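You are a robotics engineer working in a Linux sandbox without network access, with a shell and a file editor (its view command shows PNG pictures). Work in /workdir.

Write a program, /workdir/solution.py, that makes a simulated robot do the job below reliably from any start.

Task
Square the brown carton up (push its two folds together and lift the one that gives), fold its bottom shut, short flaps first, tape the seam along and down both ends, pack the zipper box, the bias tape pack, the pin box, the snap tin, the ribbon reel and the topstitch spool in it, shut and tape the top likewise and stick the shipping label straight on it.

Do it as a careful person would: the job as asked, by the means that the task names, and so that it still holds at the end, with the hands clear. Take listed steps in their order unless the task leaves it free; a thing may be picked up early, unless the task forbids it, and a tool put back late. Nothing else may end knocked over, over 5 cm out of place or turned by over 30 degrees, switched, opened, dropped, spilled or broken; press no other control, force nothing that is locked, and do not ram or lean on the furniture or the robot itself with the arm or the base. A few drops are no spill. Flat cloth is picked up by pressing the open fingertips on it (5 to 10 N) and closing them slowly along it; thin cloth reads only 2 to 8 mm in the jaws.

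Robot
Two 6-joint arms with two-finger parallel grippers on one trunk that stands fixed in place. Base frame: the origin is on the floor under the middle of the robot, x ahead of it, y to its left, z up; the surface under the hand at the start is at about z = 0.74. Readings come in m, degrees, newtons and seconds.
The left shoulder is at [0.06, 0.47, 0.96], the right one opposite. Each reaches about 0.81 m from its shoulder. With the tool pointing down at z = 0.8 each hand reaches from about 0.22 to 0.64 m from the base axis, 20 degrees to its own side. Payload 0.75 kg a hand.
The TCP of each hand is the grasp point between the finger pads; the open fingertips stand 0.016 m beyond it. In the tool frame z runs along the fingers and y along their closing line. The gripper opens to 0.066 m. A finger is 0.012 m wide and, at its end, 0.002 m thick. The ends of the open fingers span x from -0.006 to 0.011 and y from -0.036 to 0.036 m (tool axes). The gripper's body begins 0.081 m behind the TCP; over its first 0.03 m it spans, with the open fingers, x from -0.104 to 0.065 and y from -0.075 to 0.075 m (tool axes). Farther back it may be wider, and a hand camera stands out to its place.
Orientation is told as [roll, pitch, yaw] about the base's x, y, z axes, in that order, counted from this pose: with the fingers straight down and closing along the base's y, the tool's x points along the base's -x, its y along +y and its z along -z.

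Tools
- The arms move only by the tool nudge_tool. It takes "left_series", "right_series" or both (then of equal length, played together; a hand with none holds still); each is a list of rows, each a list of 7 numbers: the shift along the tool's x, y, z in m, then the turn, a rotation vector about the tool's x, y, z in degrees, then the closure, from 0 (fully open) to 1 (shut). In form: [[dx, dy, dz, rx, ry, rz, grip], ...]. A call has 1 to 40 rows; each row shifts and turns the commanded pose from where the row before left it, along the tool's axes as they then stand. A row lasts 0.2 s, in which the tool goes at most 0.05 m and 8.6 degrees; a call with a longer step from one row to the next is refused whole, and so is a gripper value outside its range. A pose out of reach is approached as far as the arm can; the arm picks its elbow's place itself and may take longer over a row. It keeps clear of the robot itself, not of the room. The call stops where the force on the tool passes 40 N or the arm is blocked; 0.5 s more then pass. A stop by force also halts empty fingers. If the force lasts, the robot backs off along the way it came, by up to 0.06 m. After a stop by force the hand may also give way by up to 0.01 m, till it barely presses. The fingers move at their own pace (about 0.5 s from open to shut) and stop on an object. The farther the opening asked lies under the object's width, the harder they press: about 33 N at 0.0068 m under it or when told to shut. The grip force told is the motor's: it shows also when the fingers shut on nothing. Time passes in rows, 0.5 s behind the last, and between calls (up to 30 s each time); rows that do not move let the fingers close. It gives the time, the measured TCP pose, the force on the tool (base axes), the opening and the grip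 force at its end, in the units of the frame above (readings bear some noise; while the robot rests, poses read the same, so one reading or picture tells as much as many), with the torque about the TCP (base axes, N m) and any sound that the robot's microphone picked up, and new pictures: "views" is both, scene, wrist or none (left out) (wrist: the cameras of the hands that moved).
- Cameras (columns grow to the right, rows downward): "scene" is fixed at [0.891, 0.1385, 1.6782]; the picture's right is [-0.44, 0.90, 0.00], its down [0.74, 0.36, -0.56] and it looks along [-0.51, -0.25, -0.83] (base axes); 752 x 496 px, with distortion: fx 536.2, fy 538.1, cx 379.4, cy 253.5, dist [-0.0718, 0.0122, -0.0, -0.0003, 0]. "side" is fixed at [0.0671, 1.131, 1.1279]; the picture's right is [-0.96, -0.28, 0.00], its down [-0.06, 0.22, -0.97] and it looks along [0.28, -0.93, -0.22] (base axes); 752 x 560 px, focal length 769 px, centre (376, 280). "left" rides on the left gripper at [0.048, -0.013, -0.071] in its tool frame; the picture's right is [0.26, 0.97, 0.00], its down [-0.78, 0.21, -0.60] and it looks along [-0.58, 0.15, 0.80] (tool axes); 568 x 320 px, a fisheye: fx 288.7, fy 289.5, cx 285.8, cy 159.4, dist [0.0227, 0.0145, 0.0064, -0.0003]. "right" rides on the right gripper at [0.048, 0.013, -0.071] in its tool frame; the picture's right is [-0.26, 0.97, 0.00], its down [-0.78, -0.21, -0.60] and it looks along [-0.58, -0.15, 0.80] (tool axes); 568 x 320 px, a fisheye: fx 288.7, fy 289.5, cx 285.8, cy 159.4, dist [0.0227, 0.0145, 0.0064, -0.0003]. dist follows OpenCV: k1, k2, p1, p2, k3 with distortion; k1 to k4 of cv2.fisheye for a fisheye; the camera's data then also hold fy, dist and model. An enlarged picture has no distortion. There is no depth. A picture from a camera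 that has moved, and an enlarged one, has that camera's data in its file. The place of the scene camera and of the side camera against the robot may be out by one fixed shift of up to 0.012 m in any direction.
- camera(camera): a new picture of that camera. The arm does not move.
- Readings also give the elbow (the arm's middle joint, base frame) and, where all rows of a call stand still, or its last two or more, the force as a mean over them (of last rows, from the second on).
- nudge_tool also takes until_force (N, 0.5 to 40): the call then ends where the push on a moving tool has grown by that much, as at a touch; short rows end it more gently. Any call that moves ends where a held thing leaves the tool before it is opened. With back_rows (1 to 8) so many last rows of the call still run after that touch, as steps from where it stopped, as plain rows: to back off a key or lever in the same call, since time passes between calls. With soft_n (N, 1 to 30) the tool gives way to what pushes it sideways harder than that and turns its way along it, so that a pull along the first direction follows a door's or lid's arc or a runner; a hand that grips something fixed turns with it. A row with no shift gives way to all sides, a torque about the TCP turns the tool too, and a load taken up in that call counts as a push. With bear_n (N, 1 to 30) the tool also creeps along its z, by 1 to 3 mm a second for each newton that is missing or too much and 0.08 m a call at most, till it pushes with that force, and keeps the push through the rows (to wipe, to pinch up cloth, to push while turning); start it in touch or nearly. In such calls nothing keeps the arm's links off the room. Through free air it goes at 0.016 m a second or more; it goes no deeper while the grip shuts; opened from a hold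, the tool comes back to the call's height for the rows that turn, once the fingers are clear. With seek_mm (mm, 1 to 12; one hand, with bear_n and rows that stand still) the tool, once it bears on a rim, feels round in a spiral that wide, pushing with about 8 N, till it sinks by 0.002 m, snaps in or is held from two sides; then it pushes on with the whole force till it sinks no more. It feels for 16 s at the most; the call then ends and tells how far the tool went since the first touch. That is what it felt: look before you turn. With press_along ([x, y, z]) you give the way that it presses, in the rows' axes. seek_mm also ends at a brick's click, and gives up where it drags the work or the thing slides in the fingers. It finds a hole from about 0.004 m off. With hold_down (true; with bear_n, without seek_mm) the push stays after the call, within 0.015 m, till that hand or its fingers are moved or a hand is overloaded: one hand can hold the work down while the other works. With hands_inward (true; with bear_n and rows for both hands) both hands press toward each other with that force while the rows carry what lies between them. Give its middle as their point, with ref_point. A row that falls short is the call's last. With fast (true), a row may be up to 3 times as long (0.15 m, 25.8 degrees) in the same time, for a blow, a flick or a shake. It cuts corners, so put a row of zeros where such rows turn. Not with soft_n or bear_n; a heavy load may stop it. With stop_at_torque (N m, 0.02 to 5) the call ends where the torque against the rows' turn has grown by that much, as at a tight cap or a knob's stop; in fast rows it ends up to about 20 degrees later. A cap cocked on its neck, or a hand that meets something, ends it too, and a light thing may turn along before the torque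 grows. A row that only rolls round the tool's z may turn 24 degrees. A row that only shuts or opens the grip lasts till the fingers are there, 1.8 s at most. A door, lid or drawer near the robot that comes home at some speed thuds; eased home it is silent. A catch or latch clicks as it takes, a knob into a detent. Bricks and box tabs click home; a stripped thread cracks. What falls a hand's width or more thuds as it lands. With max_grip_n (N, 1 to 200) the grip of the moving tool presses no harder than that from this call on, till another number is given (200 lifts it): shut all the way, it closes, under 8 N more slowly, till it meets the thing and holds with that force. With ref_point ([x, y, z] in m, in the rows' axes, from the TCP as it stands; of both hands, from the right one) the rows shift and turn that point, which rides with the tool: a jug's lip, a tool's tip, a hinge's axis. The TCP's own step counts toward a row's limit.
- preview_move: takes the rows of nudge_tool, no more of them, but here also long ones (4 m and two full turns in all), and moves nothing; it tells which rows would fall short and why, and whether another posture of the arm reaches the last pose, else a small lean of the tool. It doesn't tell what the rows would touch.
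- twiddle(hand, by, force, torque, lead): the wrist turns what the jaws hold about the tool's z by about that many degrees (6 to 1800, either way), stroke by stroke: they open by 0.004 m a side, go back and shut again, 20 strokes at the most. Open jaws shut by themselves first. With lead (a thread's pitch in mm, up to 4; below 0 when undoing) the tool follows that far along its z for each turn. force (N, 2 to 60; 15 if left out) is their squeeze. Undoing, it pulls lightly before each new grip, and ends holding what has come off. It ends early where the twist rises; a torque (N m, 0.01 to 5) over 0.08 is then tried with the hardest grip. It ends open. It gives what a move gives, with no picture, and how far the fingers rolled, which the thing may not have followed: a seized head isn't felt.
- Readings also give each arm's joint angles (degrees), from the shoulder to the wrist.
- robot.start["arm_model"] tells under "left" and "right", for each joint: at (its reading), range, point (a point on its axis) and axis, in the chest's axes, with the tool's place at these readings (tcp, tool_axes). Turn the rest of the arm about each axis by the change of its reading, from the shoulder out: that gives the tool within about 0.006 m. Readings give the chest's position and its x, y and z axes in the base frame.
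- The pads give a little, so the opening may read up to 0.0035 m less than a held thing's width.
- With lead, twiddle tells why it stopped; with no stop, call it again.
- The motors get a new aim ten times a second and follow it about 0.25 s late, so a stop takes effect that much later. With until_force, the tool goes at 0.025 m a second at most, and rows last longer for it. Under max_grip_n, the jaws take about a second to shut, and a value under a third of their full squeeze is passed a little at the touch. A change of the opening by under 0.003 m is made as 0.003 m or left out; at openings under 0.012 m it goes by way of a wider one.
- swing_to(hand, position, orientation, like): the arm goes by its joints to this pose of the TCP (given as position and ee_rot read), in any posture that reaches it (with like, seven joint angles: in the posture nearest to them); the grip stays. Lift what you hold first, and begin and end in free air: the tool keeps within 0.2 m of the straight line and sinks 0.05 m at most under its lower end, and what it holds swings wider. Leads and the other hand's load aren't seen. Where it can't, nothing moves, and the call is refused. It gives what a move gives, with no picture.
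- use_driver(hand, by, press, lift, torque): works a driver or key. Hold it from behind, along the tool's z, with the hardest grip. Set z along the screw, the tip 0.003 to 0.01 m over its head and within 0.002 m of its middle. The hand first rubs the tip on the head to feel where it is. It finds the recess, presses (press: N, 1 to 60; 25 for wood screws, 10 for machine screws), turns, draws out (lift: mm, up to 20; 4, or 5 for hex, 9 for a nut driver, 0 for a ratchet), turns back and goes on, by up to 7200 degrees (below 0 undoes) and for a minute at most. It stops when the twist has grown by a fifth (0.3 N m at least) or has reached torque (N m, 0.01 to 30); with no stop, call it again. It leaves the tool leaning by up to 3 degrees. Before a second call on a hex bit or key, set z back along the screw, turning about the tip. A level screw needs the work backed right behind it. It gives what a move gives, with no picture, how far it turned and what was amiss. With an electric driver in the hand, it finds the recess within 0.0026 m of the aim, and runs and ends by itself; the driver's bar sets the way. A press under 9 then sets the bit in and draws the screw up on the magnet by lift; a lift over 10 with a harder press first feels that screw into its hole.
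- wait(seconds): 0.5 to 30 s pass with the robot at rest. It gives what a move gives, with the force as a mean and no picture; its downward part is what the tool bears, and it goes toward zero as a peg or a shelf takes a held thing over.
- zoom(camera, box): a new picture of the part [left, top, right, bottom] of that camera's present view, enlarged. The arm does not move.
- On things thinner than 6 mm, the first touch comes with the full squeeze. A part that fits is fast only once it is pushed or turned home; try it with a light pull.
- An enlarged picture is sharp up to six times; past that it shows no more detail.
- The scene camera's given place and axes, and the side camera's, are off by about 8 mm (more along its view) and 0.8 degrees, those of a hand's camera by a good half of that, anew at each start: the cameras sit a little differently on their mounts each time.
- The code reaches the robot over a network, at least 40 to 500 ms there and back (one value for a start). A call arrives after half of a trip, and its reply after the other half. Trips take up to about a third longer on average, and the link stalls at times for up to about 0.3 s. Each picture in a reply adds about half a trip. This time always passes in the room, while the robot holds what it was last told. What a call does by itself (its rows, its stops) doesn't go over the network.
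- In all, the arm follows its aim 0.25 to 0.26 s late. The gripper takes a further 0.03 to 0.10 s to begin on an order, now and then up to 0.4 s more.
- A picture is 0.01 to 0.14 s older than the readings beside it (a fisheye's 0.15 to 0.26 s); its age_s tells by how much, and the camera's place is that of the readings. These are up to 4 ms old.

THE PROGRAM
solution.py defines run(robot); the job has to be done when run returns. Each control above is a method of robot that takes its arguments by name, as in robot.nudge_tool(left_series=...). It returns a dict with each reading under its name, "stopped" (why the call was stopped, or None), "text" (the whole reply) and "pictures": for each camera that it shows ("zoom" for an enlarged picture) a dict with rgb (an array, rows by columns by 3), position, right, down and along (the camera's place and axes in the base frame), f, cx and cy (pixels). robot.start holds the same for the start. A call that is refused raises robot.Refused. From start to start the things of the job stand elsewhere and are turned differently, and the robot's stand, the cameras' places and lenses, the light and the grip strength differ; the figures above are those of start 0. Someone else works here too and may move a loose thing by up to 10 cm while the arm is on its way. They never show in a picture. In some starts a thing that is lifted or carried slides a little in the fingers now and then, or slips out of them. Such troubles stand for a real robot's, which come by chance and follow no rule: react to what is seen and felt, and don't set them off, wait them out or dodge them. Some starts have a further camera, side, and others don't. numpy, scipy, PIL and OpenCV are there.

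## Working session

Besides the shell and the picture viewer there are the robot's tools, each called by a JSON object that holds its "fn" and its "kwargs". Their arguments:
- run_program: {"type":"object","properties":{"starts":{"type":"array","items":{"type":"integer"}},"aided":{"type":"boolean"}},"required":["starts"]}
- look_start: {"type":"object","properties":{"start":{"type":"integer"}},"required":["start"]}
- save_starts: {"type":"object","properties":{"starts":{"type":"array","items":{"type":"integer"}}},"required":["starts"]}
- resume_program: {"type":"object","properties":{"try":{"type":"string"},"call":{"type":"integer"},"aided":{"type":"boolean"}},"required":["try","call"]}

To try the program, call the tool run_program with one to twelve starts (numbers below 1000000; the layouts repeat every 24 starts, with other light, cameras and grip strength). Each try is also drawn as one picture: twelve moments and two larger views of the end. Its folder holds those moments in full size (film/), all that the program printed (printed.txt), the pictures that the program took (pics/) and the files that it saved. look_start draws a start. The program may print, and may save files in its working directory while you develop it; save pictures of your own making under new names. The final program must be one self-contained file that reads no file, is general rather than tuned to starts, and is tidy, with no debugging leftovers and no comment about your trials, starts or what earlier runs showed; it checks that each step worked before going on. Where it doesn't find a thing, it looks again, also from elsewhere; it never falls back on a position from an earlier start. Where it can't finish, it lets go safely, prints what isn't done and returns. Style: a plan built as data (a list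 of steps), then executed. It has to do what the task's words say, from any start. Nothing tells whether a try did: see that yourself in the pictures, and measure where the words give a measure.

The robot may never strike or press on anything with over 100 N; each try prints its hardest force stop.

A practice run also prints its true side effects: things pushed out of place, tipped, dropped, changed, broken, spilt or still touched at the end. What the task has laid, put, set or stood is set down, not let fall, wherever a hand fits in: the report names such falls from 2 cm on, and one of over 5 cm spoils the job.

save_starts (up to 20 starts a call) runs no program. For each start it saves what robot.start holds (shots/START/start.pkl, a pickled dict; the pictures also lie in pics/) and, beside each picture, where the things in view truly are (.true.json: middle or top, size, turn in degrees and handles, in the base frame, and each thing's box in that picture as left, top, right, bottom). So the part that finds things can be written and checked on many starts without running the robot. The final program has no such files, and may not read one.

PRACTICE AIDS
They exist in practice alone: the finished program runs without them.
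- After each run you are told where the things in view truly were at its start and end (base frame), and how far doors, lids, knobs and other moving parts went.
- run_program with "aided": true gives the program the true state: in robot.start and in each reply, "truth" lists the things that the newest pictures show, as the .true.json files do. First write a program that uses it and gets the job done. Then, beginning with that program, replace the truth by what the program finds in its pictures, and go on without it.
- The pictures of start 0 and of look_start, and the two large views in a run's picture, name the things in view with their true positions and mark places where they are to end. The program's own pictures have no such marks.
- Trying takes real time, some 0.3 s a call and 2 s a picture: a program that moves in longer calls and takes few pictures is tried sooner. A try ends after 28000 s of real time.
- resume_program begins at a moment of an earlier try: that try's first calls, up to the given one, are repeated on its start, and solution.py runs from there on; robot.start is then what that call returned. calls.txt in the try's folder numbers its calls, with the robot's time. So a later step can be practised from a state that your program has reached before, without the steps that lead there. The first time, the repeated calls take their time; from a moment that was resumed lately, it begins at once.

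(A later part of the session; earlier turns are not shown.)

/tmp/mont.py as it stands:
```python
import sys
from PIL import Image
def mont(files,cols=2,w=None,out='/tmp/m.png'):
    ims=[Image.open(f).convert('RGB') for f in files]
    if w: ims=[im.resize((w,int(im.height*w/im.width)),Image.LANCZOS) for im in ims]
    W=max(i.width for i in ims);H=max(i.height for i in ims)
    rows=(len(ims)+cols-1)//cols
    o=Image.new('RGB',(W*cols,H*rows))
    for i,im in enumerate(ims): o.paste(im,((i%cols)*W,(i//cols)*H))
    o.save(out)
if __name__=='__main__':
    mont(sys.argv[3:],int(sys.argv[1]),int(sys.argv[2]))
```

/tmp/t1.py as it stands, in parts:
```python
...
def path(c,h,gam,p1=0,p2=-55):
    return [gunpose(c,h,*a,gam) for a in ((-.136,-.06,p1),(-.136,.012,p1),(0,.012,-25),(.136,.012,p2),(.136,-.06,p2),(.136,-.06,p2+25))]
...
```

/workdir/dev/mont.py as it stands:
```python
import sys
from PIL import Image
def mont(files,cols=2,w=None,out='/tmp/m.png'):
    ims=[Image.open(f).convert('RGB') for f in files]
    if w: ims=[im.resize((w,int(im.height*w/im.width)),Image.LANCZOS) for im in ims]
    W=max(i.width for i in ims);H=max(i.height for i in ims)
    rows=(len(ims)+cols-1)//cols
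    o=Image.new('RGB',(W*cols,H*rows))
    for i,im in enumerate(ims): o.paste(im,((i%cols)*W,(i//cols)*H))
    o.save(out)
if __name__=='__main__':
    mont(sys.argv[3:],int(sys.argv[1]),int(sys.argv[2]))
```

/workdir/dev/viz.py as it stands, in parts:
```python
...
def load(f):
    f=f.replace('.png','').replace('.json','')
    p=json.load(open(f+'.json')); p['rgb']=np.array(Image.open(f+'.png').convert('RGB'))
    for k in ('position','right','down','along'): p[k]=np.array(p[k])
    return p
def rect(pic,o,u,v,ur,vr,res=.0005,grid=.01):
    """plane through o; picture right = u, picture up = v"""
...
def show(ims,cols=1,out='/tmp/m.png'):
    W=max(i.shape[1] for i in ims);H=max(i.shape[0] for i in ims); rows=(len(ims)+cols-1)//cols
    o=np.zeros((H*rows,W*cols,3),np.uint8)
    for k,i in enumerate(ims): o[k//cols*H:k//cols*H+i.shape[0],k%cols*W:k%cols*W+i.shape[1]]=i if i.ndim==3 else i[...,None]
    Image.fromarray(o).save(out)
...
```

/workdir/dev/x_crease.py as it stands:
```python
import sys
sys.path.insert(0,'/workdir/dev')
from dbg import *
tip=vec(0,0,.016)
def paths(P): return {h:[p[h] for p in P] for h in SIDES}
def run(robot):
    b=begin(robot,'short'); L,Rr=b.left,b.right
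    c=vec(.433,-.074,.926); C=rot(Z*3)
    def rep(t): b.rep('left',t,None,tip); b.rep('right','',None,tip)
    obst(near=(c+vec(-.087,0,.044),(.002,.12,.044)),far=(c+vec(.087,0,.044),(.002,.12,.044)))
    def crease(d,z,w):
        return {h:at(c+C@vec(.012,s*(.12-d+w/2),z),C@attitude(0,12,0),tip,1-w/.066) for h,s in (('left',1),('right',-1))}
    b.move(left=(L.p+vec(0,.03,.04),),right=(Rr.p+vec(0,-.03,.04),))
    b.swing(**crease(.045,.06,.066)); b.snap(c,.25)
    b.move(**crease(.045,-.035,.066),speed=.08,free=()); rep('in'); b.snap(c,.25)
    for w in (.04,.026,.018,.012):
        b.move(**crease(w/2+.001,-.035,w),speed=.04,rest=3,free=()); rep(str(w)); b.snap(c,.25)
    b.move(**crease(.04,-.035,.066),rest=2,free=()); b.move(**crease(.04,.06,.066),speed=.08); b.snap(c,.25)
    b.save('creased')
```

View /tmp/m.png

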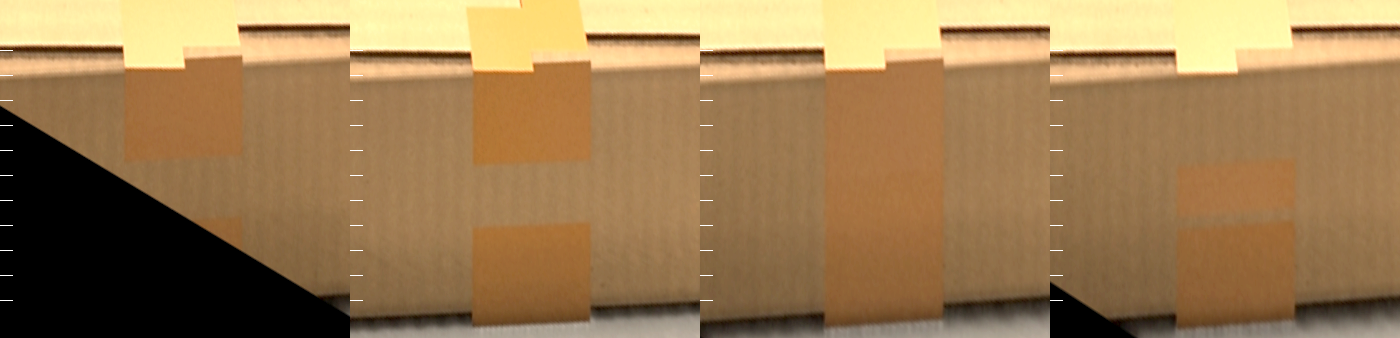

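```bash
cd /workdir
for f in runs/024_start23/solution.py runs/025_start23/solution.py dev/x_tipup.py dev/x_short.py dev/x_crease.py dev/x_flip.py; do echo "#### $f"; tail -n +4 $f; done; echo '#### pack'; sed -n '5,22p' dev/x_pack.py
```

```text
#### runs/024_start23/solution.py
def run(robot):
    b=begin(robot)
    def frame():
        c=b.T['brown carton']; o=vec(*c['centre'][:2],.74); C=rot(Z*c['yaw']); return c['yaw'],lambda x,y,z:o+C@vec(x,y,z)
    yaw,W=frame()
    RL=attitude(yaw+90-10,45,90); lt=vec(0,-.002,.016); edge=-.1355
    RR=attitude(yaw+180,45,90); lo=vec(0,-.0355,.016)
    b.move(left=[at(W(.02,edge-.015,.12),RL,lt,1),at(W(.02,edge-.015,.02),RL,lt)],right=at(W(.305,-.035,.12),RR,lo,0))
    b.move(left=at(W(.02,edge-.015,-.006),RL,lt),speed=.04,free=()); b.rep('left','table',None,lt)
    z0=(b.left.p+b.left.R@lt)[2]-.74
    t=at(W(.02,edge-.015,z0+.009),RL,lt); b.move(left=t,speed=.04); b.settle(left=t[:2],within=.0015); b.rep('left','settled',t,lt)
    b.move(left=[at(W(.02,edge+y,z0+z),RL,lt) for y,z in ((.008,.008),(.016,.002),(.019,-.006))],speed=.03,free=()); b.rep('left','in',None,lt); b.snap(W(.1,0,.05),.25)
    yaw,W=frame(); y=-.035
    b.move(right=at(W(.305,y,.015),RR,lo),free=('right',))
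    b.move(right=at(W(.305,y,-.004),RR,lo),speed=.04,free=()); b.rep('right','table',None,lo)
    z0=(b.right.p+b.right.R@lo)[2]-.74
    b.move(right=at(W(.277,y,z0),RR,lo),speed=.04,free=())
    arc=lambda A:[at(W(.12+.157*cosd(a),y,z0+.157*sind(a)),RR,lo) for a in A]
    for A in ((8,16,25),(35,45),(35,25,15,5),(15,25,35,45,55,65),(75,85,92),(80,70,60,50,40)):
        b.move(right=arc(A),speed=.08,free=()); b.rep('right','arc%d'%A[-1],None,lo); b.rep('left',pt=lt); b.snap(W(.1,0,.05),.25)
    b.save('sq')
#### runs/025_start23/solution.py
def run(robot):
    b=begin(robot,'sq')
    def frame():
        c=b.T['brown carton']; o=vec(*c['centre'][:2],.74); C=rot(Z*c['yaw']); return c['yaw'],lambda x,y,z:o+C@vec(x,y,z)
    yaw,W=frame(); y=-.035; z0=0
    RR=attitude(yaw+180,45,90); lo=vec(0,-.0355,.016)
    def arc(a0,a1,tag=''):
        A=np.linspace(a0,a1,int(abs(a1-a0)/12)+2)[1:]
        b.move(right=[at(W(.12+.157*cosd(a),y,z0+.157*sind(a)),RR,lo) for a in A],speed=.15,free=()); b.rep('right',tag+'arc%d'%a1,None,lo); b.snap(W(.1,0,.05),.25)
    arc(40,3)
    arc(3,92); b.call('wait',seconds=15); arc(92,3,'held ')
    arc(3,120); arc(120,20)
    arc(20,145); arc(145,30); b.call('wait',seconds=10); b.snap(W(.1,0,.05),.25)
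    b.save('sq2')
#### dev/x_tipup.py
tip=vec(0,0,.016)
def pinch(c,tilt,g,yaw=0,lean0=82,bend=(0,0),r=.055,up=.01):
    C=rot(Z*yaw)@rot(Y*tilt); out={}
    for (h,s),be in zip((('left',1),('right',-1)),bend):
        B=rot(Z*-s*be); p=vec(-.05,s*.122,up)+B@vec(-r,0,0)
        out[h]=(c+C@p,C@B@attitude(0,lean0,0),g)
    return out
def paths(P): return {h:[p[h] for p in P] for h in SIDES}
def run(robot):
    b=begin(robot,'pre'); L,Rr=b.left,b.right
    c=vec(.509,-.023-.022,.829)
    def rep(t): b.rep('left',t,None,tip); b.rep('right','',None,tip)
    obst(tube=(c,(.135,.135,.087)))
    b.move(left=[(L.p+vec(-.06,.1,.12),)],right=[(Rr.p+vec(-.06,-.08,.12),)])
    P=pinch(c+vec(-.04,0,.06),25,0,r=.12)
    b.swing(**{h:(p[0]+Y*(.1 if h=='left' else -.1),p[1],0) for h,p in P.items()})
    b.move(**paths([P,pinch(c,0,0,r=.112,lean0=70,up=.02)])); b.snap(c,.3); obst(tube=None)
    b.move(**pinch(c,0,0),speed=.08); b.move(**pinch(c,0,1),rest=4,free=()); rep('pinched'); b.snap(c,.3)
    c2=vec(.44,-.08,.74+.135)
    P=[pinch(c+(c2-c)*[t/90,t/90,0]+Z*(.135*sind(t)+.089*cosd(t)-.089+.015),t,1,bend=(t/90*15,0)) for t in range(0,91,10)]
    b.move(**paths(P),speed=.1,spin=25,free=()); rep('air'); b.snap(c2,.3)
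    b.move(**pinch(c2-Z*.003,90,1,bend=(15,0)),speed=.04,free=(),rest=2); rep('down'); b.snap(c2,.3)
    b.move(**pinch(c2,90,.3,bend=(15,0)),rest=3); b.move(**pinch(c2,90,.3,bend=(25,10),r=.115),speed=.1); b.snap(c2,.3)
    b.save('up')
#### dev/x_short.py
tip=vec(0,0,.016)
def paths(P): return {h:[p[h] for p in P] for h in SIDES}
def run(robot):
    b=begin(robot,'up'); L,Rr=b.left,b.right
    c=vec(.435,-.077,.926)
    def rep(t): b.rep('left',t,None,tip); b.rep('right','',None,tip)
    def flap(a,r=.055,lean=None):
        if lean is None: lean=np.interp(a,(0,90,130,150),(55,35,15,2))
        return {h:at(c+vec(0,s*(.124-r*sind(a)+.004*cosd(a)),r*cosd(a)+.004*sind(a)),attitude(-90*s,lean,90*s*SP),tip,1) for h,s in (('left',1),('right',-1))}
    SP=-1
    obst(tube=(c-Z*.05,(.089,.124,.135)))
    b.move(left=(L.p+vec(0,.08,.01),L.R@rot(X*0)),right=(Rr.p+vec(0,-.08,.01),))
    b.swing(**{h:(p[0]+Y*(.03 if h=='left' else -.03),p[1],1) for h,p in flap(-30).items()})
    obst(tube=(c-Z*.095,(.089,.124,.092)))
    def arc(A,**k):
        b.move(**paths([flap(a,**k) for a in A]),speed=.1,free=()); rep(str(A[-1])); b.snap(c,.25)
    arc([-30,0,20,40,60,75,90]); arc([70,50,30,10,-10]); arc([10,30,50,70,90,110,130]); arc([110,90,70,50,30,10,-10])
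    b.save('short')
    arc([10,30,50,70,90,110,130,150]); arc([130,110,90,70,50,30,10,-10]); b.call('wait',seconds=10); b.snap(c,.25)
    b.save('short2')
#### dev/x_crease.py
tip=vec(0,0,.016)
def paths(P): return {h:[p[h] for p in P] for h in SIDES}
def run(robot):
    b=begin(robot,'short'); L,Rr=b.left,b.right
    c=vec(.433,-.074,.926); C=rot(Z*3)
    def rep(t): b.rep('left',t,None,tip); b.rep('right','',None,tip)
    obst(near=(c+vec(-.087,0,.044),(.002,.12,.044)),far=(c+vec(.087,0,.044),(.002,.12,.044)))
    def crease(d,z,w):
        return {h:at(c+C@vec(.012,s*(.12-d+w/2),z),C@attitude(0,12,0),tip,1-w/.066) for h,s in (('left',1),('right',-1))}
    b.move(left=(L.p+vec(0,.03,.04),),right=(Rr.p+vec(0,-.03,.04),))
    b.swing(**crease(.045,.06,.066)); b.snap(c,.25)
    b.move(**crease(.045,-.035,.066),speed=.08,free=()); rep('in'); b.snap(c,.25)
    for w in (.04,.026,.018,.012):
        b.move(**crease(w/2+.001,-.035,w),speed=.04,rest=3,free=()); rep(str(w)); b.snap(c,.25)
    b.move(**crease(.04,-.035,.066),rest=2,free=()); b.move(**crease(.04,.06,.066),speed=.08); b.snap(c,.25)
    b.save('creased')
#### dev/x_flip.py
tip=vec(0,0,.016); H=45
GRIP=vec(-.05,-.017,-.005); ROLLER=vec(.141,-.05,0); NOSE=vec(.153,-.05,-.029); GT=np.diag([1.,-1,-1]); UP=rot(Z*-90)@rot(Y*90)
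def gpose(P,G,pt,grip=None): return (P+G@(GRIP-pt),G@GT,grip)
def run(robot):
    b=begin(robot,'gunback'); L,Rr=b.left,b.right; print(b.T['bias tape pack']['centre'])
    # ---- flip
    t=b.T['brown carton']; yaw=t['yaw']; o=np.array(t['centre'])*vec(1,1,0)+rot(Z*yaw)@vec(0,.087,0)
    if t['centre'][2]<.8: yaw=-35; o=vec(.46,-.135,0)
    def body(o,yaw,th,dz=0):
        return vec(o[0],o[1],.74+dz+.0945*abs(cosd(th))+.089*abs(sind(th))),rot(Z*yaw)@rot(X*th)
    def hold(o,yaw,th,p,R,g,dz=0):
        m,B=body(o,yaw,th,dz); return (m+B@p,B@R,g)
    m,B=body(o,yaw,0); obst(tube=(m,(.124,.089,.0945),B))
    RA=attitude(yaw+90,25,0); A=lambda z:at(m+B@vec(.02,.04,.0945+z),RA,tip,1)
    PL=attitude(0,60,0); lp=lambda x:vec(x,.09,-.0495)
    b.swing(['left'],right=(A(.07)[0]-B@Y*.12,RA,1),left=hold(o,yaw,0,lp(-.2)+Z*.15,PL,.25))
    b.move(right=A(.05),left=hold(o,yaw,0,lp(-.17)+Z*.02,PL,.25))
    b.move(right=A(-.02),speed=.06,free=()); b.rep('right','anchor',None,tip)
    b.move(left=hold(o,yaw,0,lp(-.15),PL,.25),speed=.08); b.rep('left','before',q=True); b.call('camera',camera='left')
    b.snap(m,.25,'side'); b.snap(m,.25)
    b.move(left=hold(o,yaw,0,lp(-.12),PL,.25),speed=.05,free=()); b.rep('left','in')
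    for dy in (-.012,-.025,.015,0):
        p=A(-.02); b.move(right=(p[0]+B@Y*dy,p[1]),speed=.03,free=()); b.rep('right','dy%.3f'%dy,None,tip); b.rep('left'); b.snap(m,.25,'side'); print({k[13:]:v['now'] for k,v in b.Tnow.items() if 'top flap' in k})
        if b.T['brown carton left top flap']['now']>4: break
    b.move(left=hold(o,yaw,0,lp(-.102),PL,.25),speed=.05,free=())
    b.rep('left','in'); b.move(left=(None,None,1),rest=3,free=()); b.rep('left','pinch'); b.snap(m,.25,'side')
    if L.width<.002: return
    b.move(right=[A(.06),(A(.08)[0]-B@Y*.2,RA)])
    obst(tube=None)
    o2=vec(.425,-.135,0); y2=H-90
    b.move(left=[hold(o+(o2-o)*k,yaw+(y2-yaw)*k,90*k,lp(-.11),PL,1,.004*min(1,8*k,8-8*k)) for k in np.linspace(0,1,13)[1:]],speed=.1,spin=25,free=(),rest=2); b.rep('left','lying',q=True); b.snap(m,.25)
    b.move(left=(None,None,.6),rest=2,free=()); b.move(left=hold(o2,y2,90,lp(-.17),PL,.6),speed=.08); b.snap(m,.25)
    b.save('lying')
    m,B=body(o2,y2,90); obst(tube=(m,(.124,.089,.0945),B))
    PR=rot(X*180)@attitude(0,45,0); rp=lambda d:vec(-.07-d,.087,-.075-d)
    b.move(left=(L.p+vec(-.04,.1,.06),))
    p=hold(o2,y2,90,rp(.09),PR,.4); b.swing(left=(p[0]+Z*.04,p[1],.4))
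    b.move(left=[hold(o2,y2,90,rp(.04),PR,.4)]); b.call('camera',camera='left'); obst(tube=None)
    b.move(left=[hold(o2,y2,90,rp(0),PR,.4)],speed=.08); b.move(left=(None,None,1),rest=3,free=()); b.rep('left','pinch',q=True)
    b.move(left=[hold(o2,y2,th,rp(0),PR,1,.004*(th<179)) for th in np.linspace(90,180,12)[1:]],speed=.1,spin=25,free=(),rest=2); b.rep('left','up',q=True); b.snap(m,.25)
    b.move(left=(None,None,.6),rest=2,free=()); b.move(left=hold(o2,y2,180,rp(.06),PR,.6),speed=.08); b.snap(m,.25)
    b.save('upright')
#### pack
ITEMS={'ribbon reel':(.052,.052,.028),'bias tape pack':(.08,.05,.022),'pin box':(.072,.046,.024),'zipper box':(.095,.044,.028),'topstitch spool':(.039,.039,.056),'snap tin':(.054,.054,.03)}
# x,y,base z, lean, grip offset
SLOTS={'ribbon reel':(0,.047,.005,22,0),'bias tape pack':(-.03,-.026,.008,4,.018),'pin box':(.03,-.026,.008,4,.018),'zipper box':(0,-.028,.031,4,.018),'topstitch spool':(0,.047,.033,18,0),'snap tin':(0,-.022,.059,4,0)}
def carton(b):
    f=b.T['brown carton']; yaw=f['yaw']; C=rot(Z*yaw)
    if f['centre'][2]<.77 or abs(f['centre'][2]-.792)>.01: return vec(.4325,-.142,.74),rot(Z*-45)
    return np.array(f['centre'])*vec(1,1,0)+C@vec(0,-.087,.74),C
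def run(robot):
    b=begin(robot,'upright'); L,Rr=b.left,b.right
    c,C=carton(b); HZ=.105
    def rep(t): b.rep('left',t,None,tip); b.rep('right','',None,tip)
    def look(): b.snap(c+Z*.1,.25)
    def arc(s,a,r,off,x):
        n=vec(0,-s*cosd(a),-sind(a)); d=vec(0,-s*sind(a),cosd(a))
        return c+C@(vec(x,s*.085,HZ)+d*r+n*off)
    RL=attitude(-52,38,0); RR=attitude(H,10,90)
    obst(tube=(c+Z*.05,(.124,.089,.05),C),end=(c+C@vec(-.122,0,.14),(.002,.083,.045),C),end2=(c+C@vec(.122,0,.14),(.002,.083,.045),C))
    def hook(a,off=-.006,dz=0): return dict(left=at(arc(1,a,.06,off,0)+Z*dz,RL,tip,1),right=at(arc(-1,a,.06,off,0)+Z*dz,RR,tip,1))
```

```bash
cd /workdir; python3 dev/mont.py 5 376 $(for k in 0 1 2 3 4 5 6 7 8 9 10 11 12 13 14 15 16 17 18 19; do echo shots/$k/pics/000_scene.png; done); python3 - <<'E'
import json,os
for k in range(24):
    p=json.load(open(f'/workdir/shots/{k}/pics/000_scene.json')); s=f'/workdir/shots/{k}/pics/000_side.json'
    print(k,[round(x,2) for x in p['position']],round(p['f']),'side',[round(x,2) for x in json.load(open(s))['position']] if os.path.exists(s) else None,end=' | ' if k%2==0 else '\n')
E
```

```text
0 [0.89, 0.14, 1.68] 536 side [0.07, 1.13, 1.13] | 1 [0.47, 0.73, 1.41] 555 side [0.09, 1.5, 1.43]
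2 [0.13, -0.76, 1.49] 517 side [-0.14, 0.5, 1.25] | 3 [0.33, -0.6, 1.63] 507 side [-0.0, 0.84, 1.17]
4 [0.33, -0.68, 1.67] 562 side [0.61, 0.77, 1.09] | 5 [0.08, 0.99, 1.59] 631 side [0.5, 0.84, 1.18]
6 [0.72, 0.52, 1.45] 513 side [0.18, -0.11, 1.83] | 7 [0.83, 0.5, 1.52] 591 side [-0.08, 1.05, 1.35]
8 [0.07, -0.77, 1.45] 631 side [-0.19, 0.48, 1.11] | 9 [0.75, 0.28, 1.66] 518 side [0.09, 0.63, 1.29]
10 [0.2, -0.7, 1.54] 557 side [0.16, 0.75, 1.26] | 11 [0.33, -0.58, 1.65] 439 side [0.17, 0.8, 1.06]
12 [0.28, -0.7, 1.55] 478 side [0.25, 0.75, 1.2] | 13 [-0.36, 0.8, 2.13] 631 side [0.07, 1.1, 1.34]
14 [0.43, -0.66, 1.68] 498 side [-0.34, 0.43, 1.25] | 15 [0.83, -0.65, 1.45] 454 side [-0.27, 0.44, 1.17]
16 [0.58, 0.66, 1.5] 590 side [0.29, 0.0, 1.84] | 17 [0.13, 0.73, 1.42] 562 side [-0.11, 1.57, 1.16]
18 [0.29, -0.65, 1.57] 533 side [0.24, 0.81, 1.21] | 19 [-0.08, 0.59, 1.96] 604 side [0.81, 0.78, 1.26]
20 [0.2, -0.62, 1.67] 594 side [0.85, 1.47, 1.4] | 21 [0.39, -0.61, 1.62] 488 side [-0.02, 0.81, 1.19]
22 [0.1, -0.61, 1.53] 538 side [-0.09, 1.15, 1.22] | 23 [0.81, -0.59, 1.52] 451 side [-0.24, 1.39, 1.61]
```

View /tmp/m.png

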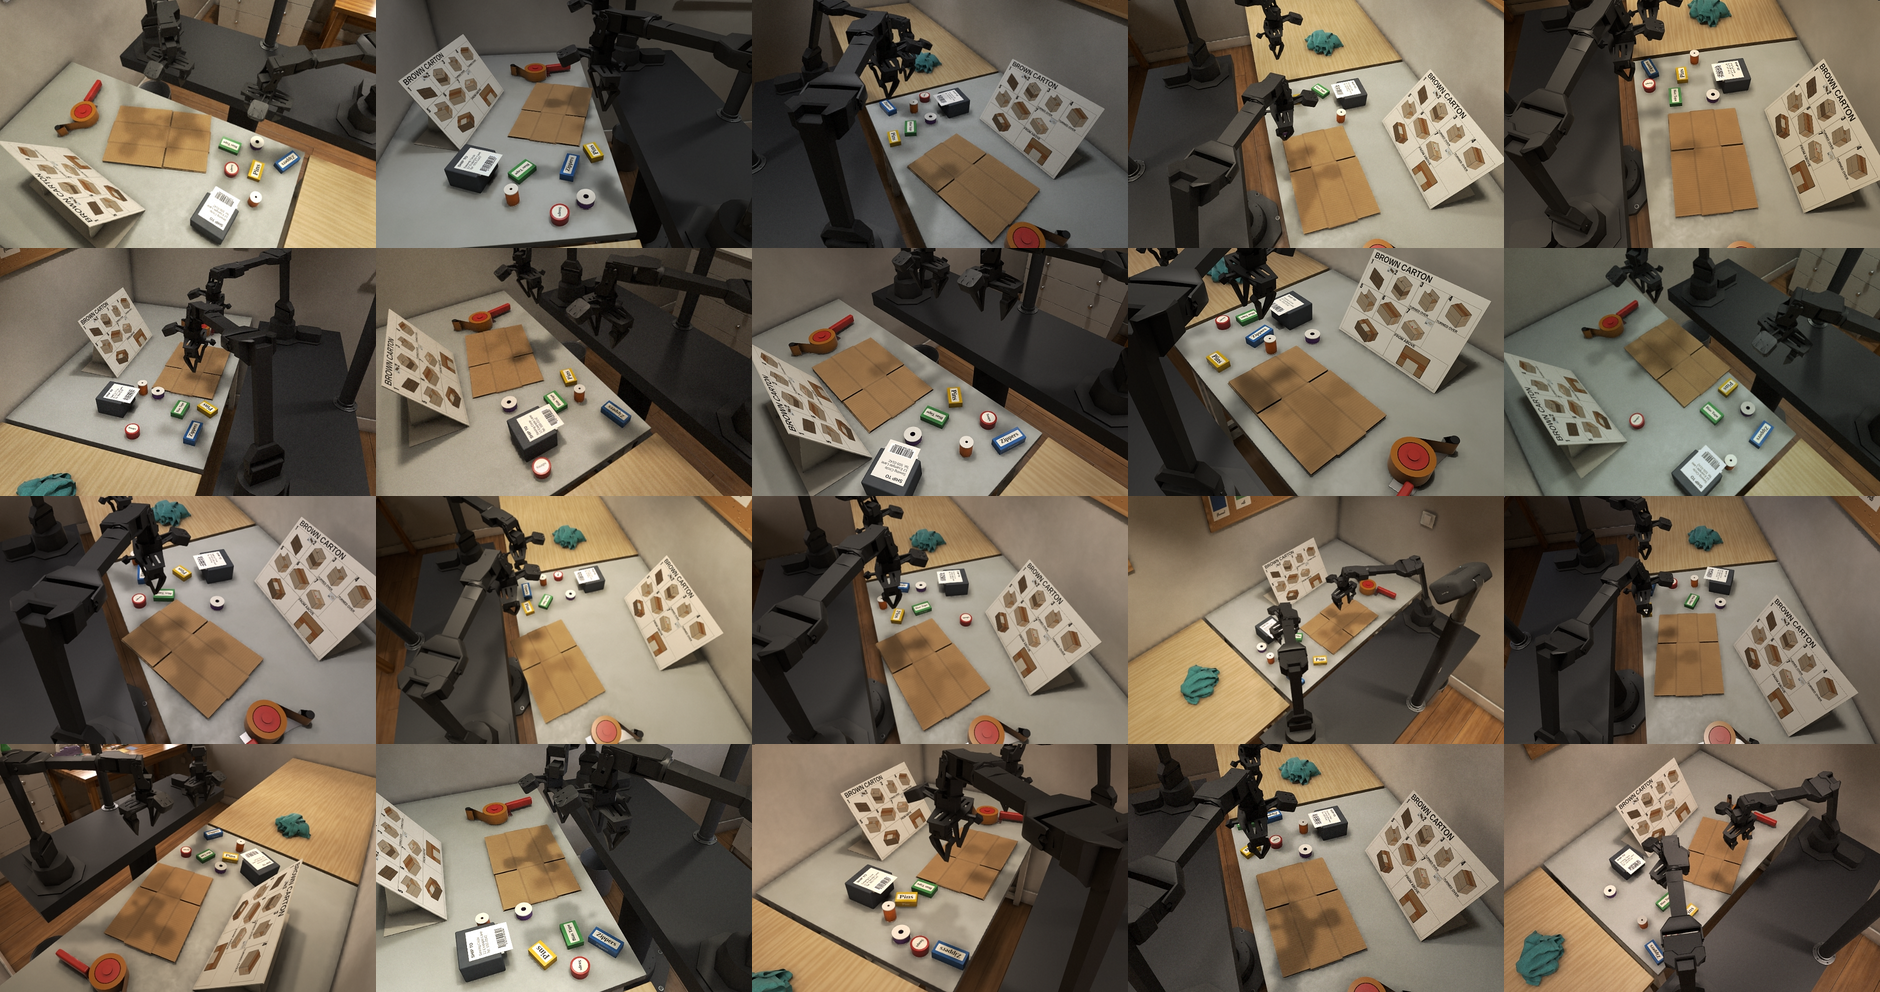

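```bash
cd /workdir; sed -n '23,30p' dev/x_pack.py; python3 - <<'E'
import sys,json,os,pickle
sys.path.insert(0,'dev')
from viz import *
ims=[]
for k in (0,1,2,4,6,8,9,10,12,15,16,20):
    p=load(f'shots/{k}/pics/000_scene.png')
    im=rect(p,(0,0,.74),(0,-1,0),(1,0,0),(-.5,.4),(.15,.85),.0024,0)
    f=lambda x,y:(int((-y+.5)/.0024),int((.85-x)/.0024))
    cv2.line(im,f(.2,.12),f(.62,.12),(255,0,0)); cv2.circle(im,f(.335,.067),int(.1/.0024),(255,0,0)); cv2.line(im,f(.3,.5),f(.3,-.4),(0,0,255)); cv2.putText(im,str(k),(5,20),0,.7,(255,255,0),2)
    for y in (.2,.3,.4): cv2.line(im,f(.15,y),f(.2,y),(255,255,255))
    ims.append(im)
show(ims,4)
E
```

```text
    def paths(P): return {h:[p[h] for p in P] for h in SIDES}
    b.move(left=(L.p+vec(0,.12,.04),None,1)); b.swing(**hook(0,.012,.06)); b.move(**hook(0,.016),speed=.08); rep('in')
    b.move(**paths([hook(a) for a in (0,-20,-40,-60,-80,-90)]),speed=.08,free=()); rep('90'); look()
    b.move(**paths([hook(a,.008) for a in (-70,-50,-30)]+[hook(-20,.008,.07)]),speed=.1); look()
    b.save('spread')
    b.move(left=(vec(.36,.2,1.0),),right=(Rr.p+C@vec(0,-.08,0),))
    c,C=carton(b); a=b.T['brown carton back top flap'].get('now',-45); a=a if a<-10 else -45
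    def nip(c,C,a,g,r=.062): return (c+C@vec(-.02,-.087+r*sind(a),HZ+r*cosd(a)),C@attitude(90,-a,90),g)
```

View /tmp/m.png

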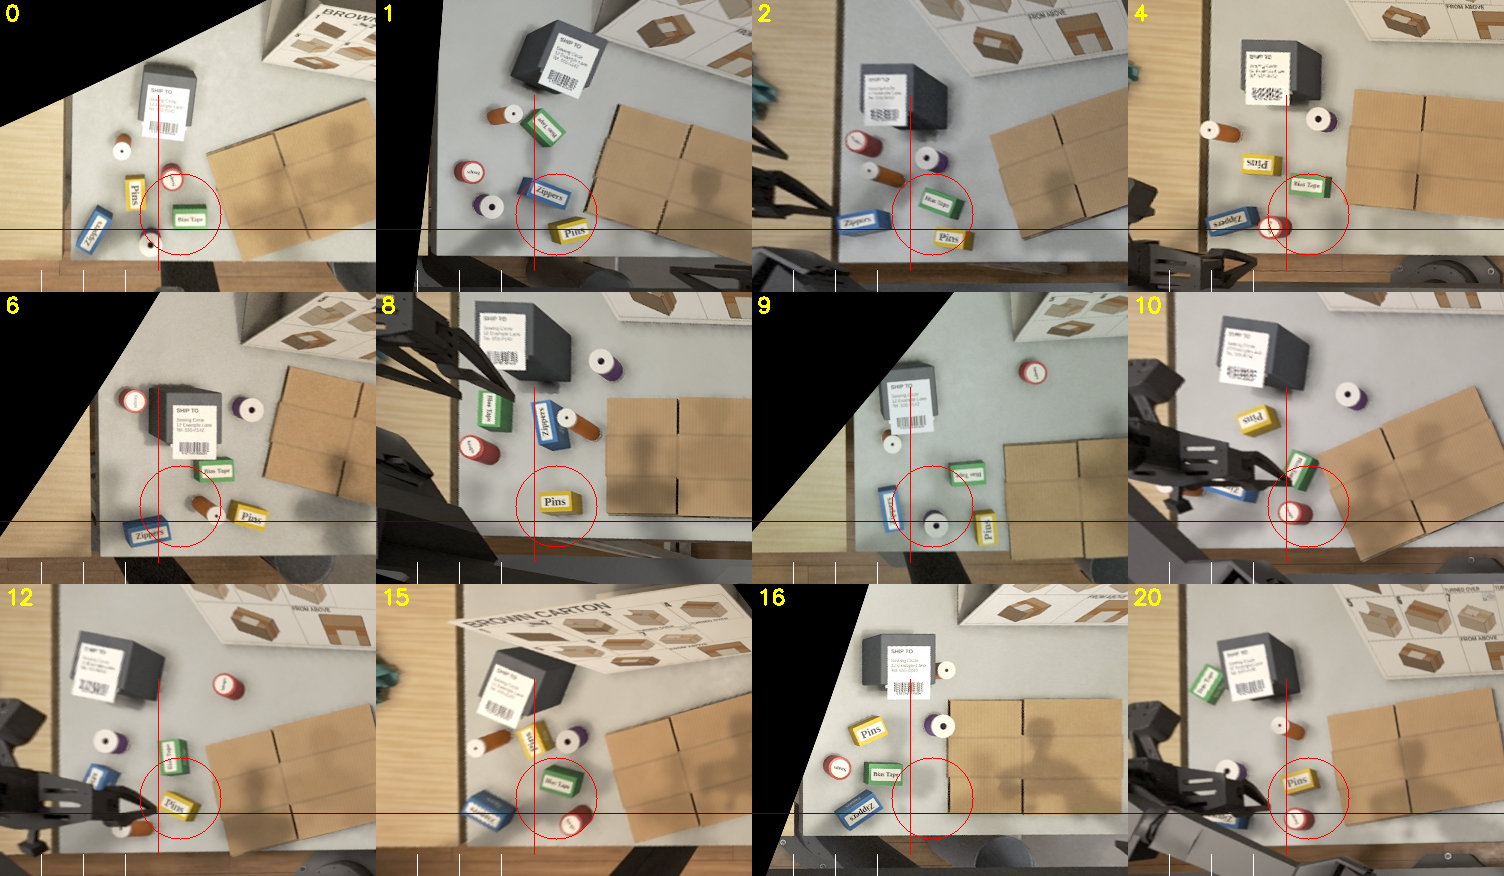

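```bash
cd /workdir; ls; ls dev dev/st; wc -l dev/*.py; cat dev/core.py
```

```text
dev
pics
runs
shots
solution.py
start0
dev:
__pycache__
core.py
dbg.py
dry.py
geom.py
harness.py
job.py
lib.py
mont.py
servo_fit.py
st
viz.py
x_crease.py
x_flip.py
x_gun.py
x_gunback.py
x_long.py
x_pack.py
x_short.py
x_tape.py
x_tipup.py
x_yaw.py

dev/st:
a100.pkl
a25.pkl
bent.pkl
bent1.pkl
bent2.pkl
both.pkl
creased.pkl
gun1.pkl
gun2.pkl
gun3.pkl
gun4.pkl
gunback.pkl
gunup.pkl
held.pkl
in.pkl
leg2.pkl
lying.pkl
packed.pkl
pinched.pkl
pre.pkl
push.pkl
push2.pkl
scan.pkl
short.pkl
short2.pkl
spread.pkl
sq.pkl
sq2.pkl
sq30.pkl
sq90.pkl
top1.pkl
top2.pkl
up.pkl
upright.pkl
yawed.pkl
yawed2.pkl
  229 dev/core.py
   60 dev/dbg.py
   61 dev/dry.py
   29 dev/geom.py
   69 dev/harness.py
  295 dev/job.py
  109 dev/lib.py
   12 dev/mont.py
   25 dev/servo_fit.py
   43 dev/viz.py
   19 dev/x_crease.py
   45 dev/x_flip.py
   56 dev/x_gun.py
   55 dev/x_gunback.py
   35 dev/x_long.py
   58 dev/x_pack.py
   23 dev/x_short.py
   27 dev/x_tape.py
   27 dev/x_tipup.py
   33 dev/x_yaw.py
 1310 total
import numpy as np
from scipy.spatial.transform import Rotation

# ---------------------------------------------------------------- geometry

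X, Y, Z = np.eye(3)
TOOL_DOWN = np.diag([-1.0, 1.0, -1.0])


def vec(*values):
    return np.array(values, float)


def unit(v):
    return np.asarray(v, float) / np.linalg.norm(v)


def rot(vector):
    """Rotation matrix of a rotation vector in degrees."""
    return Rotation.from_rotvec(np.array(vector, float), degrees=True).as_matrix()


def rotvec(matrix):
    return Rotation.from_matrix(matrix).as_rotvec(degrees=True)


def sind(angle):
    return np.sin(np.radians(angle))


def cosd(angle):
    return np.cos(np.radians(angle))


def wrap(angle, period=360.0):
    return (angle + period / 2) % period - period / 2


def attitude(heading, lean, spin=0.0):
    """Tool axes: fingers lean from straight down toward a heading, then spin about themselves.

    Without spin the jaws close across the heading and the camera is on the lower side."""
    return rot(Z * heading) @ rot(Y * -lean) @ TOOL_DOWN @ rot(Z * spin)


# ---------------------------------------------------------------- arms

SIDES = ('left', 'right')
UPPER_ARM, FOREARM, HAND = vec(0.0595, 0, 0.3), 0.3, 0.2
JOINT_MIN, JOINT_MAX = vec(-170, -104, 6, -174, -104, -174), vec(170, 69, 176, 174, 125, 174)
ROW_SHIFT, ROW_TURN, CALL_ROWS = 0.0495, 8.5, 40
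OPENING = 0.066
COMPLIANCE = vec(0, 0.52, 1.25, 2.0, 2.0, 3.0)


class Setback(Exception):
    """A step did not come out as it should."""


def other_wrist(q):
    return q * vec(1, 1, 1, 1, -1, 1) + vec(0, 0, 0, 180, 0, 180)


class Arm:
    """Kinematics of one arm, and a model of how its soft joints trail their command."""

    def __init__(self, side):
        self.side = side
        self.sign = 1.0 if side == 'right' else -1.0
        self.shoulder = vec(0.06, -0.47 * self.sign, 0.96)
        self.way = np.zeros(6)
        self.grip = 0.0
        self.weight, self.weight_at = 0.0, np.zeros(3)

    def read(self, reply):
        self.p = np.array(reply[self.side + '_position'])
        self.R = Rotation.from_euler('xyz', reply[self.side + '_ee_rot'], degrees=True).as_matrix() @ TOOL_DOWN
        self.q = np.delete(np.array(reply[self.side + '_joint angles'], float), 2)
        self.width = reply[self.side + '_width']
        self.force = np.array(reply[self.side + '_wrist_force'])

    def chain(self, q):
        """Tool pose, joint axes and points on them."""
        waist = rot(Z * self.sign * q[0])
        upper = waist @ rot(Y * q[1])
        elbow = self.shoulder + upper @ UPPER_ARM
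        fore = upper @ rot(Y * q[2]) @ rot(Z * self.sign * q[3])
        wrist = elbow + FOREARM * fore[:, 2]
        R = fore @ rot(Y * q[4]) @ rot(Z * self.sign * q[5])
        axes = np.array([self.sign * Z, waist[:, 1], waist[:, 1], self.sign * fore[:, 2], fore[:, 1],
                         self.sign * R[:, 2]])
        points = np.array([self.shoulder, self.shoulder, elbow, wrist, wrist, wrist])
        return wrist + HAND * R[:, 2], R, axes, points

    def joints(self, p, R, near=None):
        """Joint angles for a pose, in the wrist posture nearest to `near`; None if it is too far off."""
        w = p - HAND * R[:, 2] - self.shoulder
        a, b, d = np.linalg.norm(UPPER_ARM), FOREARM, np.linalg.norm(w)
        if d > a + b - 0.001:
            return None
        bend = np.arccos(np.clip((d * d - a * a - b * b) / (2 * a * b), -1, 1))
        rise = np.arctan2(np.hypot(w[0], w[1]), w[2]) - np.arctan2(b * np.sin(bend), a + b * np.cos(bend))
        waist, crook = np.arctan2(w[1], w[0]), np.arctan2(UPPER_ARM[0], UPPER_ARM[2])
        M = (rot(Z * np.degrees(waist)) @ rot(Y * np.degrees(rise + bend))).T @ R
        q = np.degrees([self.sign * waist, rise - crook, bend + crook, self.sign * np.arctan2(M[1, 2], M[0, 2]),
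                        np.arccos(np.clip(M[2, 2], -1, 1)), self.sign * np.arctan2(M[2, 1], -M[2, 0])])
        if near is None:
            return q
        options = [q, other_wrist(q)]
        return min((near + wrap(option - near) for option in options), key=lambda o: np.abs(o - near).sum())

    def lag(self, q, way):
        """How far each joint rests from its command after turning the given way: sag less friction."""
        p, R, axes, points = self.chain(q)
        lever = -np.cross(axes, p - 0.11 * R[:, 2] - points)[:, 2]
        burden = -np.cross(axes, p + R @ self.weight_at - points)[:, 2] * self.weight
        friction = vec(0.22, 0.33 + 1.7 * abs(lever[1]), 0.5, 0.18, 0.28, 0.22)
        return vec(0, 2.4, 1.3, 5.0, 3.0, 0) * lever + COMPLIANCE * burden - way * friction

    def rebase(self):
        """In free air the command follows from the readings."""
        self.goal = (self.p, self.R)
        self.goal_q = self.joints(self.p, self.R, self.q)
        if self.goal_q is None:
            self.goal_q = self.q
        self.aim = self.chain(self.goal_q - self.lag(self.goal_q, self.way))[:2]

    def command(self, p, R):
        """The pose to ask for, so that the arm comes to the one given."""
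        q = self.joints(p, R, self.goal_q)
        if q is None or (q < JOINT_MIN).any() or (q > JOINT_MAX).any():
            raise Setback(f'the {self.side} arm does not reach {np.round(p, 3)}, joints {q}')
        self.way = np.clip(self.way + (q - self.goal_q) / 0.15, -1, 1)
        self.goal, self.goal_q = (p, R), q
        return self.chain(q - self.lag(q, self.way))[:2]


def between(a, b, share):
    return a[0] + (b[0] - a[0]) * share, a[1] @ rot(rotvec(a[1].T @ b[1]) * share)


def row_count(a, b, shift, turn):
    return max(1, int(np.ceil(max(np.linalg.norm(b[0] - a[0]) / shift,
                                  np.linalg.norm(rotvec(a[1].T @ b[1])) / turn) - 1e-6)))


class Rig:
    """Moves both hands through waypoints given in the base frame."""

    def __init__(self, robot):
        self.robot = robot
        self.arms = {side: Arm(side) for side in SIDES}
        self.left, self.right = self.arms['left'], self.arms['right']
        self.note(robot.start)
        for arm in self.arms.values():
            arm.rebase()

    def note(self, reply):
        self.reply = reply
        for arm in self.arms.values():
            arm.read(reply)

    def call(self, name, **arguments):
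        return getattr(self.robot, name)(**arguments)

    def move(self, left=None, right=None, speed=0.2, spin=38.0, free=SIDES, rest=0, **options):
        """Waypoints are (place, axes, closure); None or a missing entry keeps the value before.

        `free` names the hands that end in free air. Returns why the move was stopped, or None."""
        paths = {side: path if isinstance(path, list) else [path]
                 for side, path in zip(SIDES, (left, right)) if path is not None}
        rows = {side: [] for side in paths}
        for index in range(max(map(len, paths.values()))):
            starts, ends = {}, {}
            for side, path in paths.items():
                arm = self.arms[side]
                p, R, grip = (*path[min(index, len(path) - 1)], None, None)[:3]
                starts[side] = arm.goal
                ends[side] = (arm.goal[0] if p is None else p, arm.goal[1] if R is None else R)
                arm.grip = arm.grip if grip is None else float(grip)
            count = max(row_count(starts[side], ends[side], speed * 0.2, spin * 0.2) for side in paths)
            for step in range(1, count + 1):
                self.add_rows(rows, {side: self.arms[side].command(*between(starts[side], ends[side], step / count))
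                                     for side in paths})
        for _ in range(rest):
            self.add_rows(rows, {side: self.arms[side].aim for side in paths})
        for first in range(0, len(rows[next(iter(paths))]), CALL_ROWS):
            series = {side + '_series': rows[side][first:first + CALL_ROWS] for side in paths}
            self.note(self.call('nudge_tool', views='none', **series, **options))
            if self.reply['stopped']:
                break
        for side in paths:
            arm = self.arms[side]
            if self.reply['stopped'] or side in free:
                arm.rebase()
            if self.reply['stopped']:
                arm.aim = (arm.p, arm.R)
        return self.reply['stopped']

    def swing(self, flipped=(), **poses):
        """Takes hands through free air by their joints; `flipped` names those that end with the wrist bent back."""
        ends = {side: self.arms[side].joints(*pose[:2]) for side, pose in poses.items()}
        if any(q is None for q in ends.values()):
            raise Setback('a hand does not reach its place')
        ends = {side: wrap(other_wrist(q)) if side in flipped else q for side, q in ends.items()}
        count = int(max(np.abs(q - self.arms[side].goal_q).max() for side, q in ends.items()) / 4) + 1
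        paths = {side: [(*self.arms[side].chain(between_joints)[:2], (*poses[side], None)[2])
                        for between_joints in np.linspace(self.arms[side].goal_q, q, count + 1)[1:]]
                 for side, q in ends.items()}
        return self.move(**paths, speed=0.24, spin=42)

    def add_rows(self, rows, aims):
        starts = {side: self.arms[side].aim for side in aims}
        count = max(row_count(starts[side], aims[side], ROW_SHIFT, ROW_TURN) for side in aims)
        for side, aim in aims.items():
            arm = self.arms[side]
            for step in range(1, count + 1):
                (p, R), arm.aim = arm.aim, between(starts[side], aim, step / count)
                rows[side].append([*map(float, R.T @ (arm.aim[0] - p)), *map(float, rotvec(R.T @ arm.aim[1])),
                                   arm.grip])

    def settle(self, within=0.002, tries=3, **poses):
        """Corrects hands in free air until they read close to their poses."""
        for _ in range(tries):
            poses = {side: pose for side, pose in poses.items()
                     if np.linalg.norm(self.arms[side].p - pose[0]) > within}
            if not poses:
                return
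            self.move(**poses, rest=1)
```

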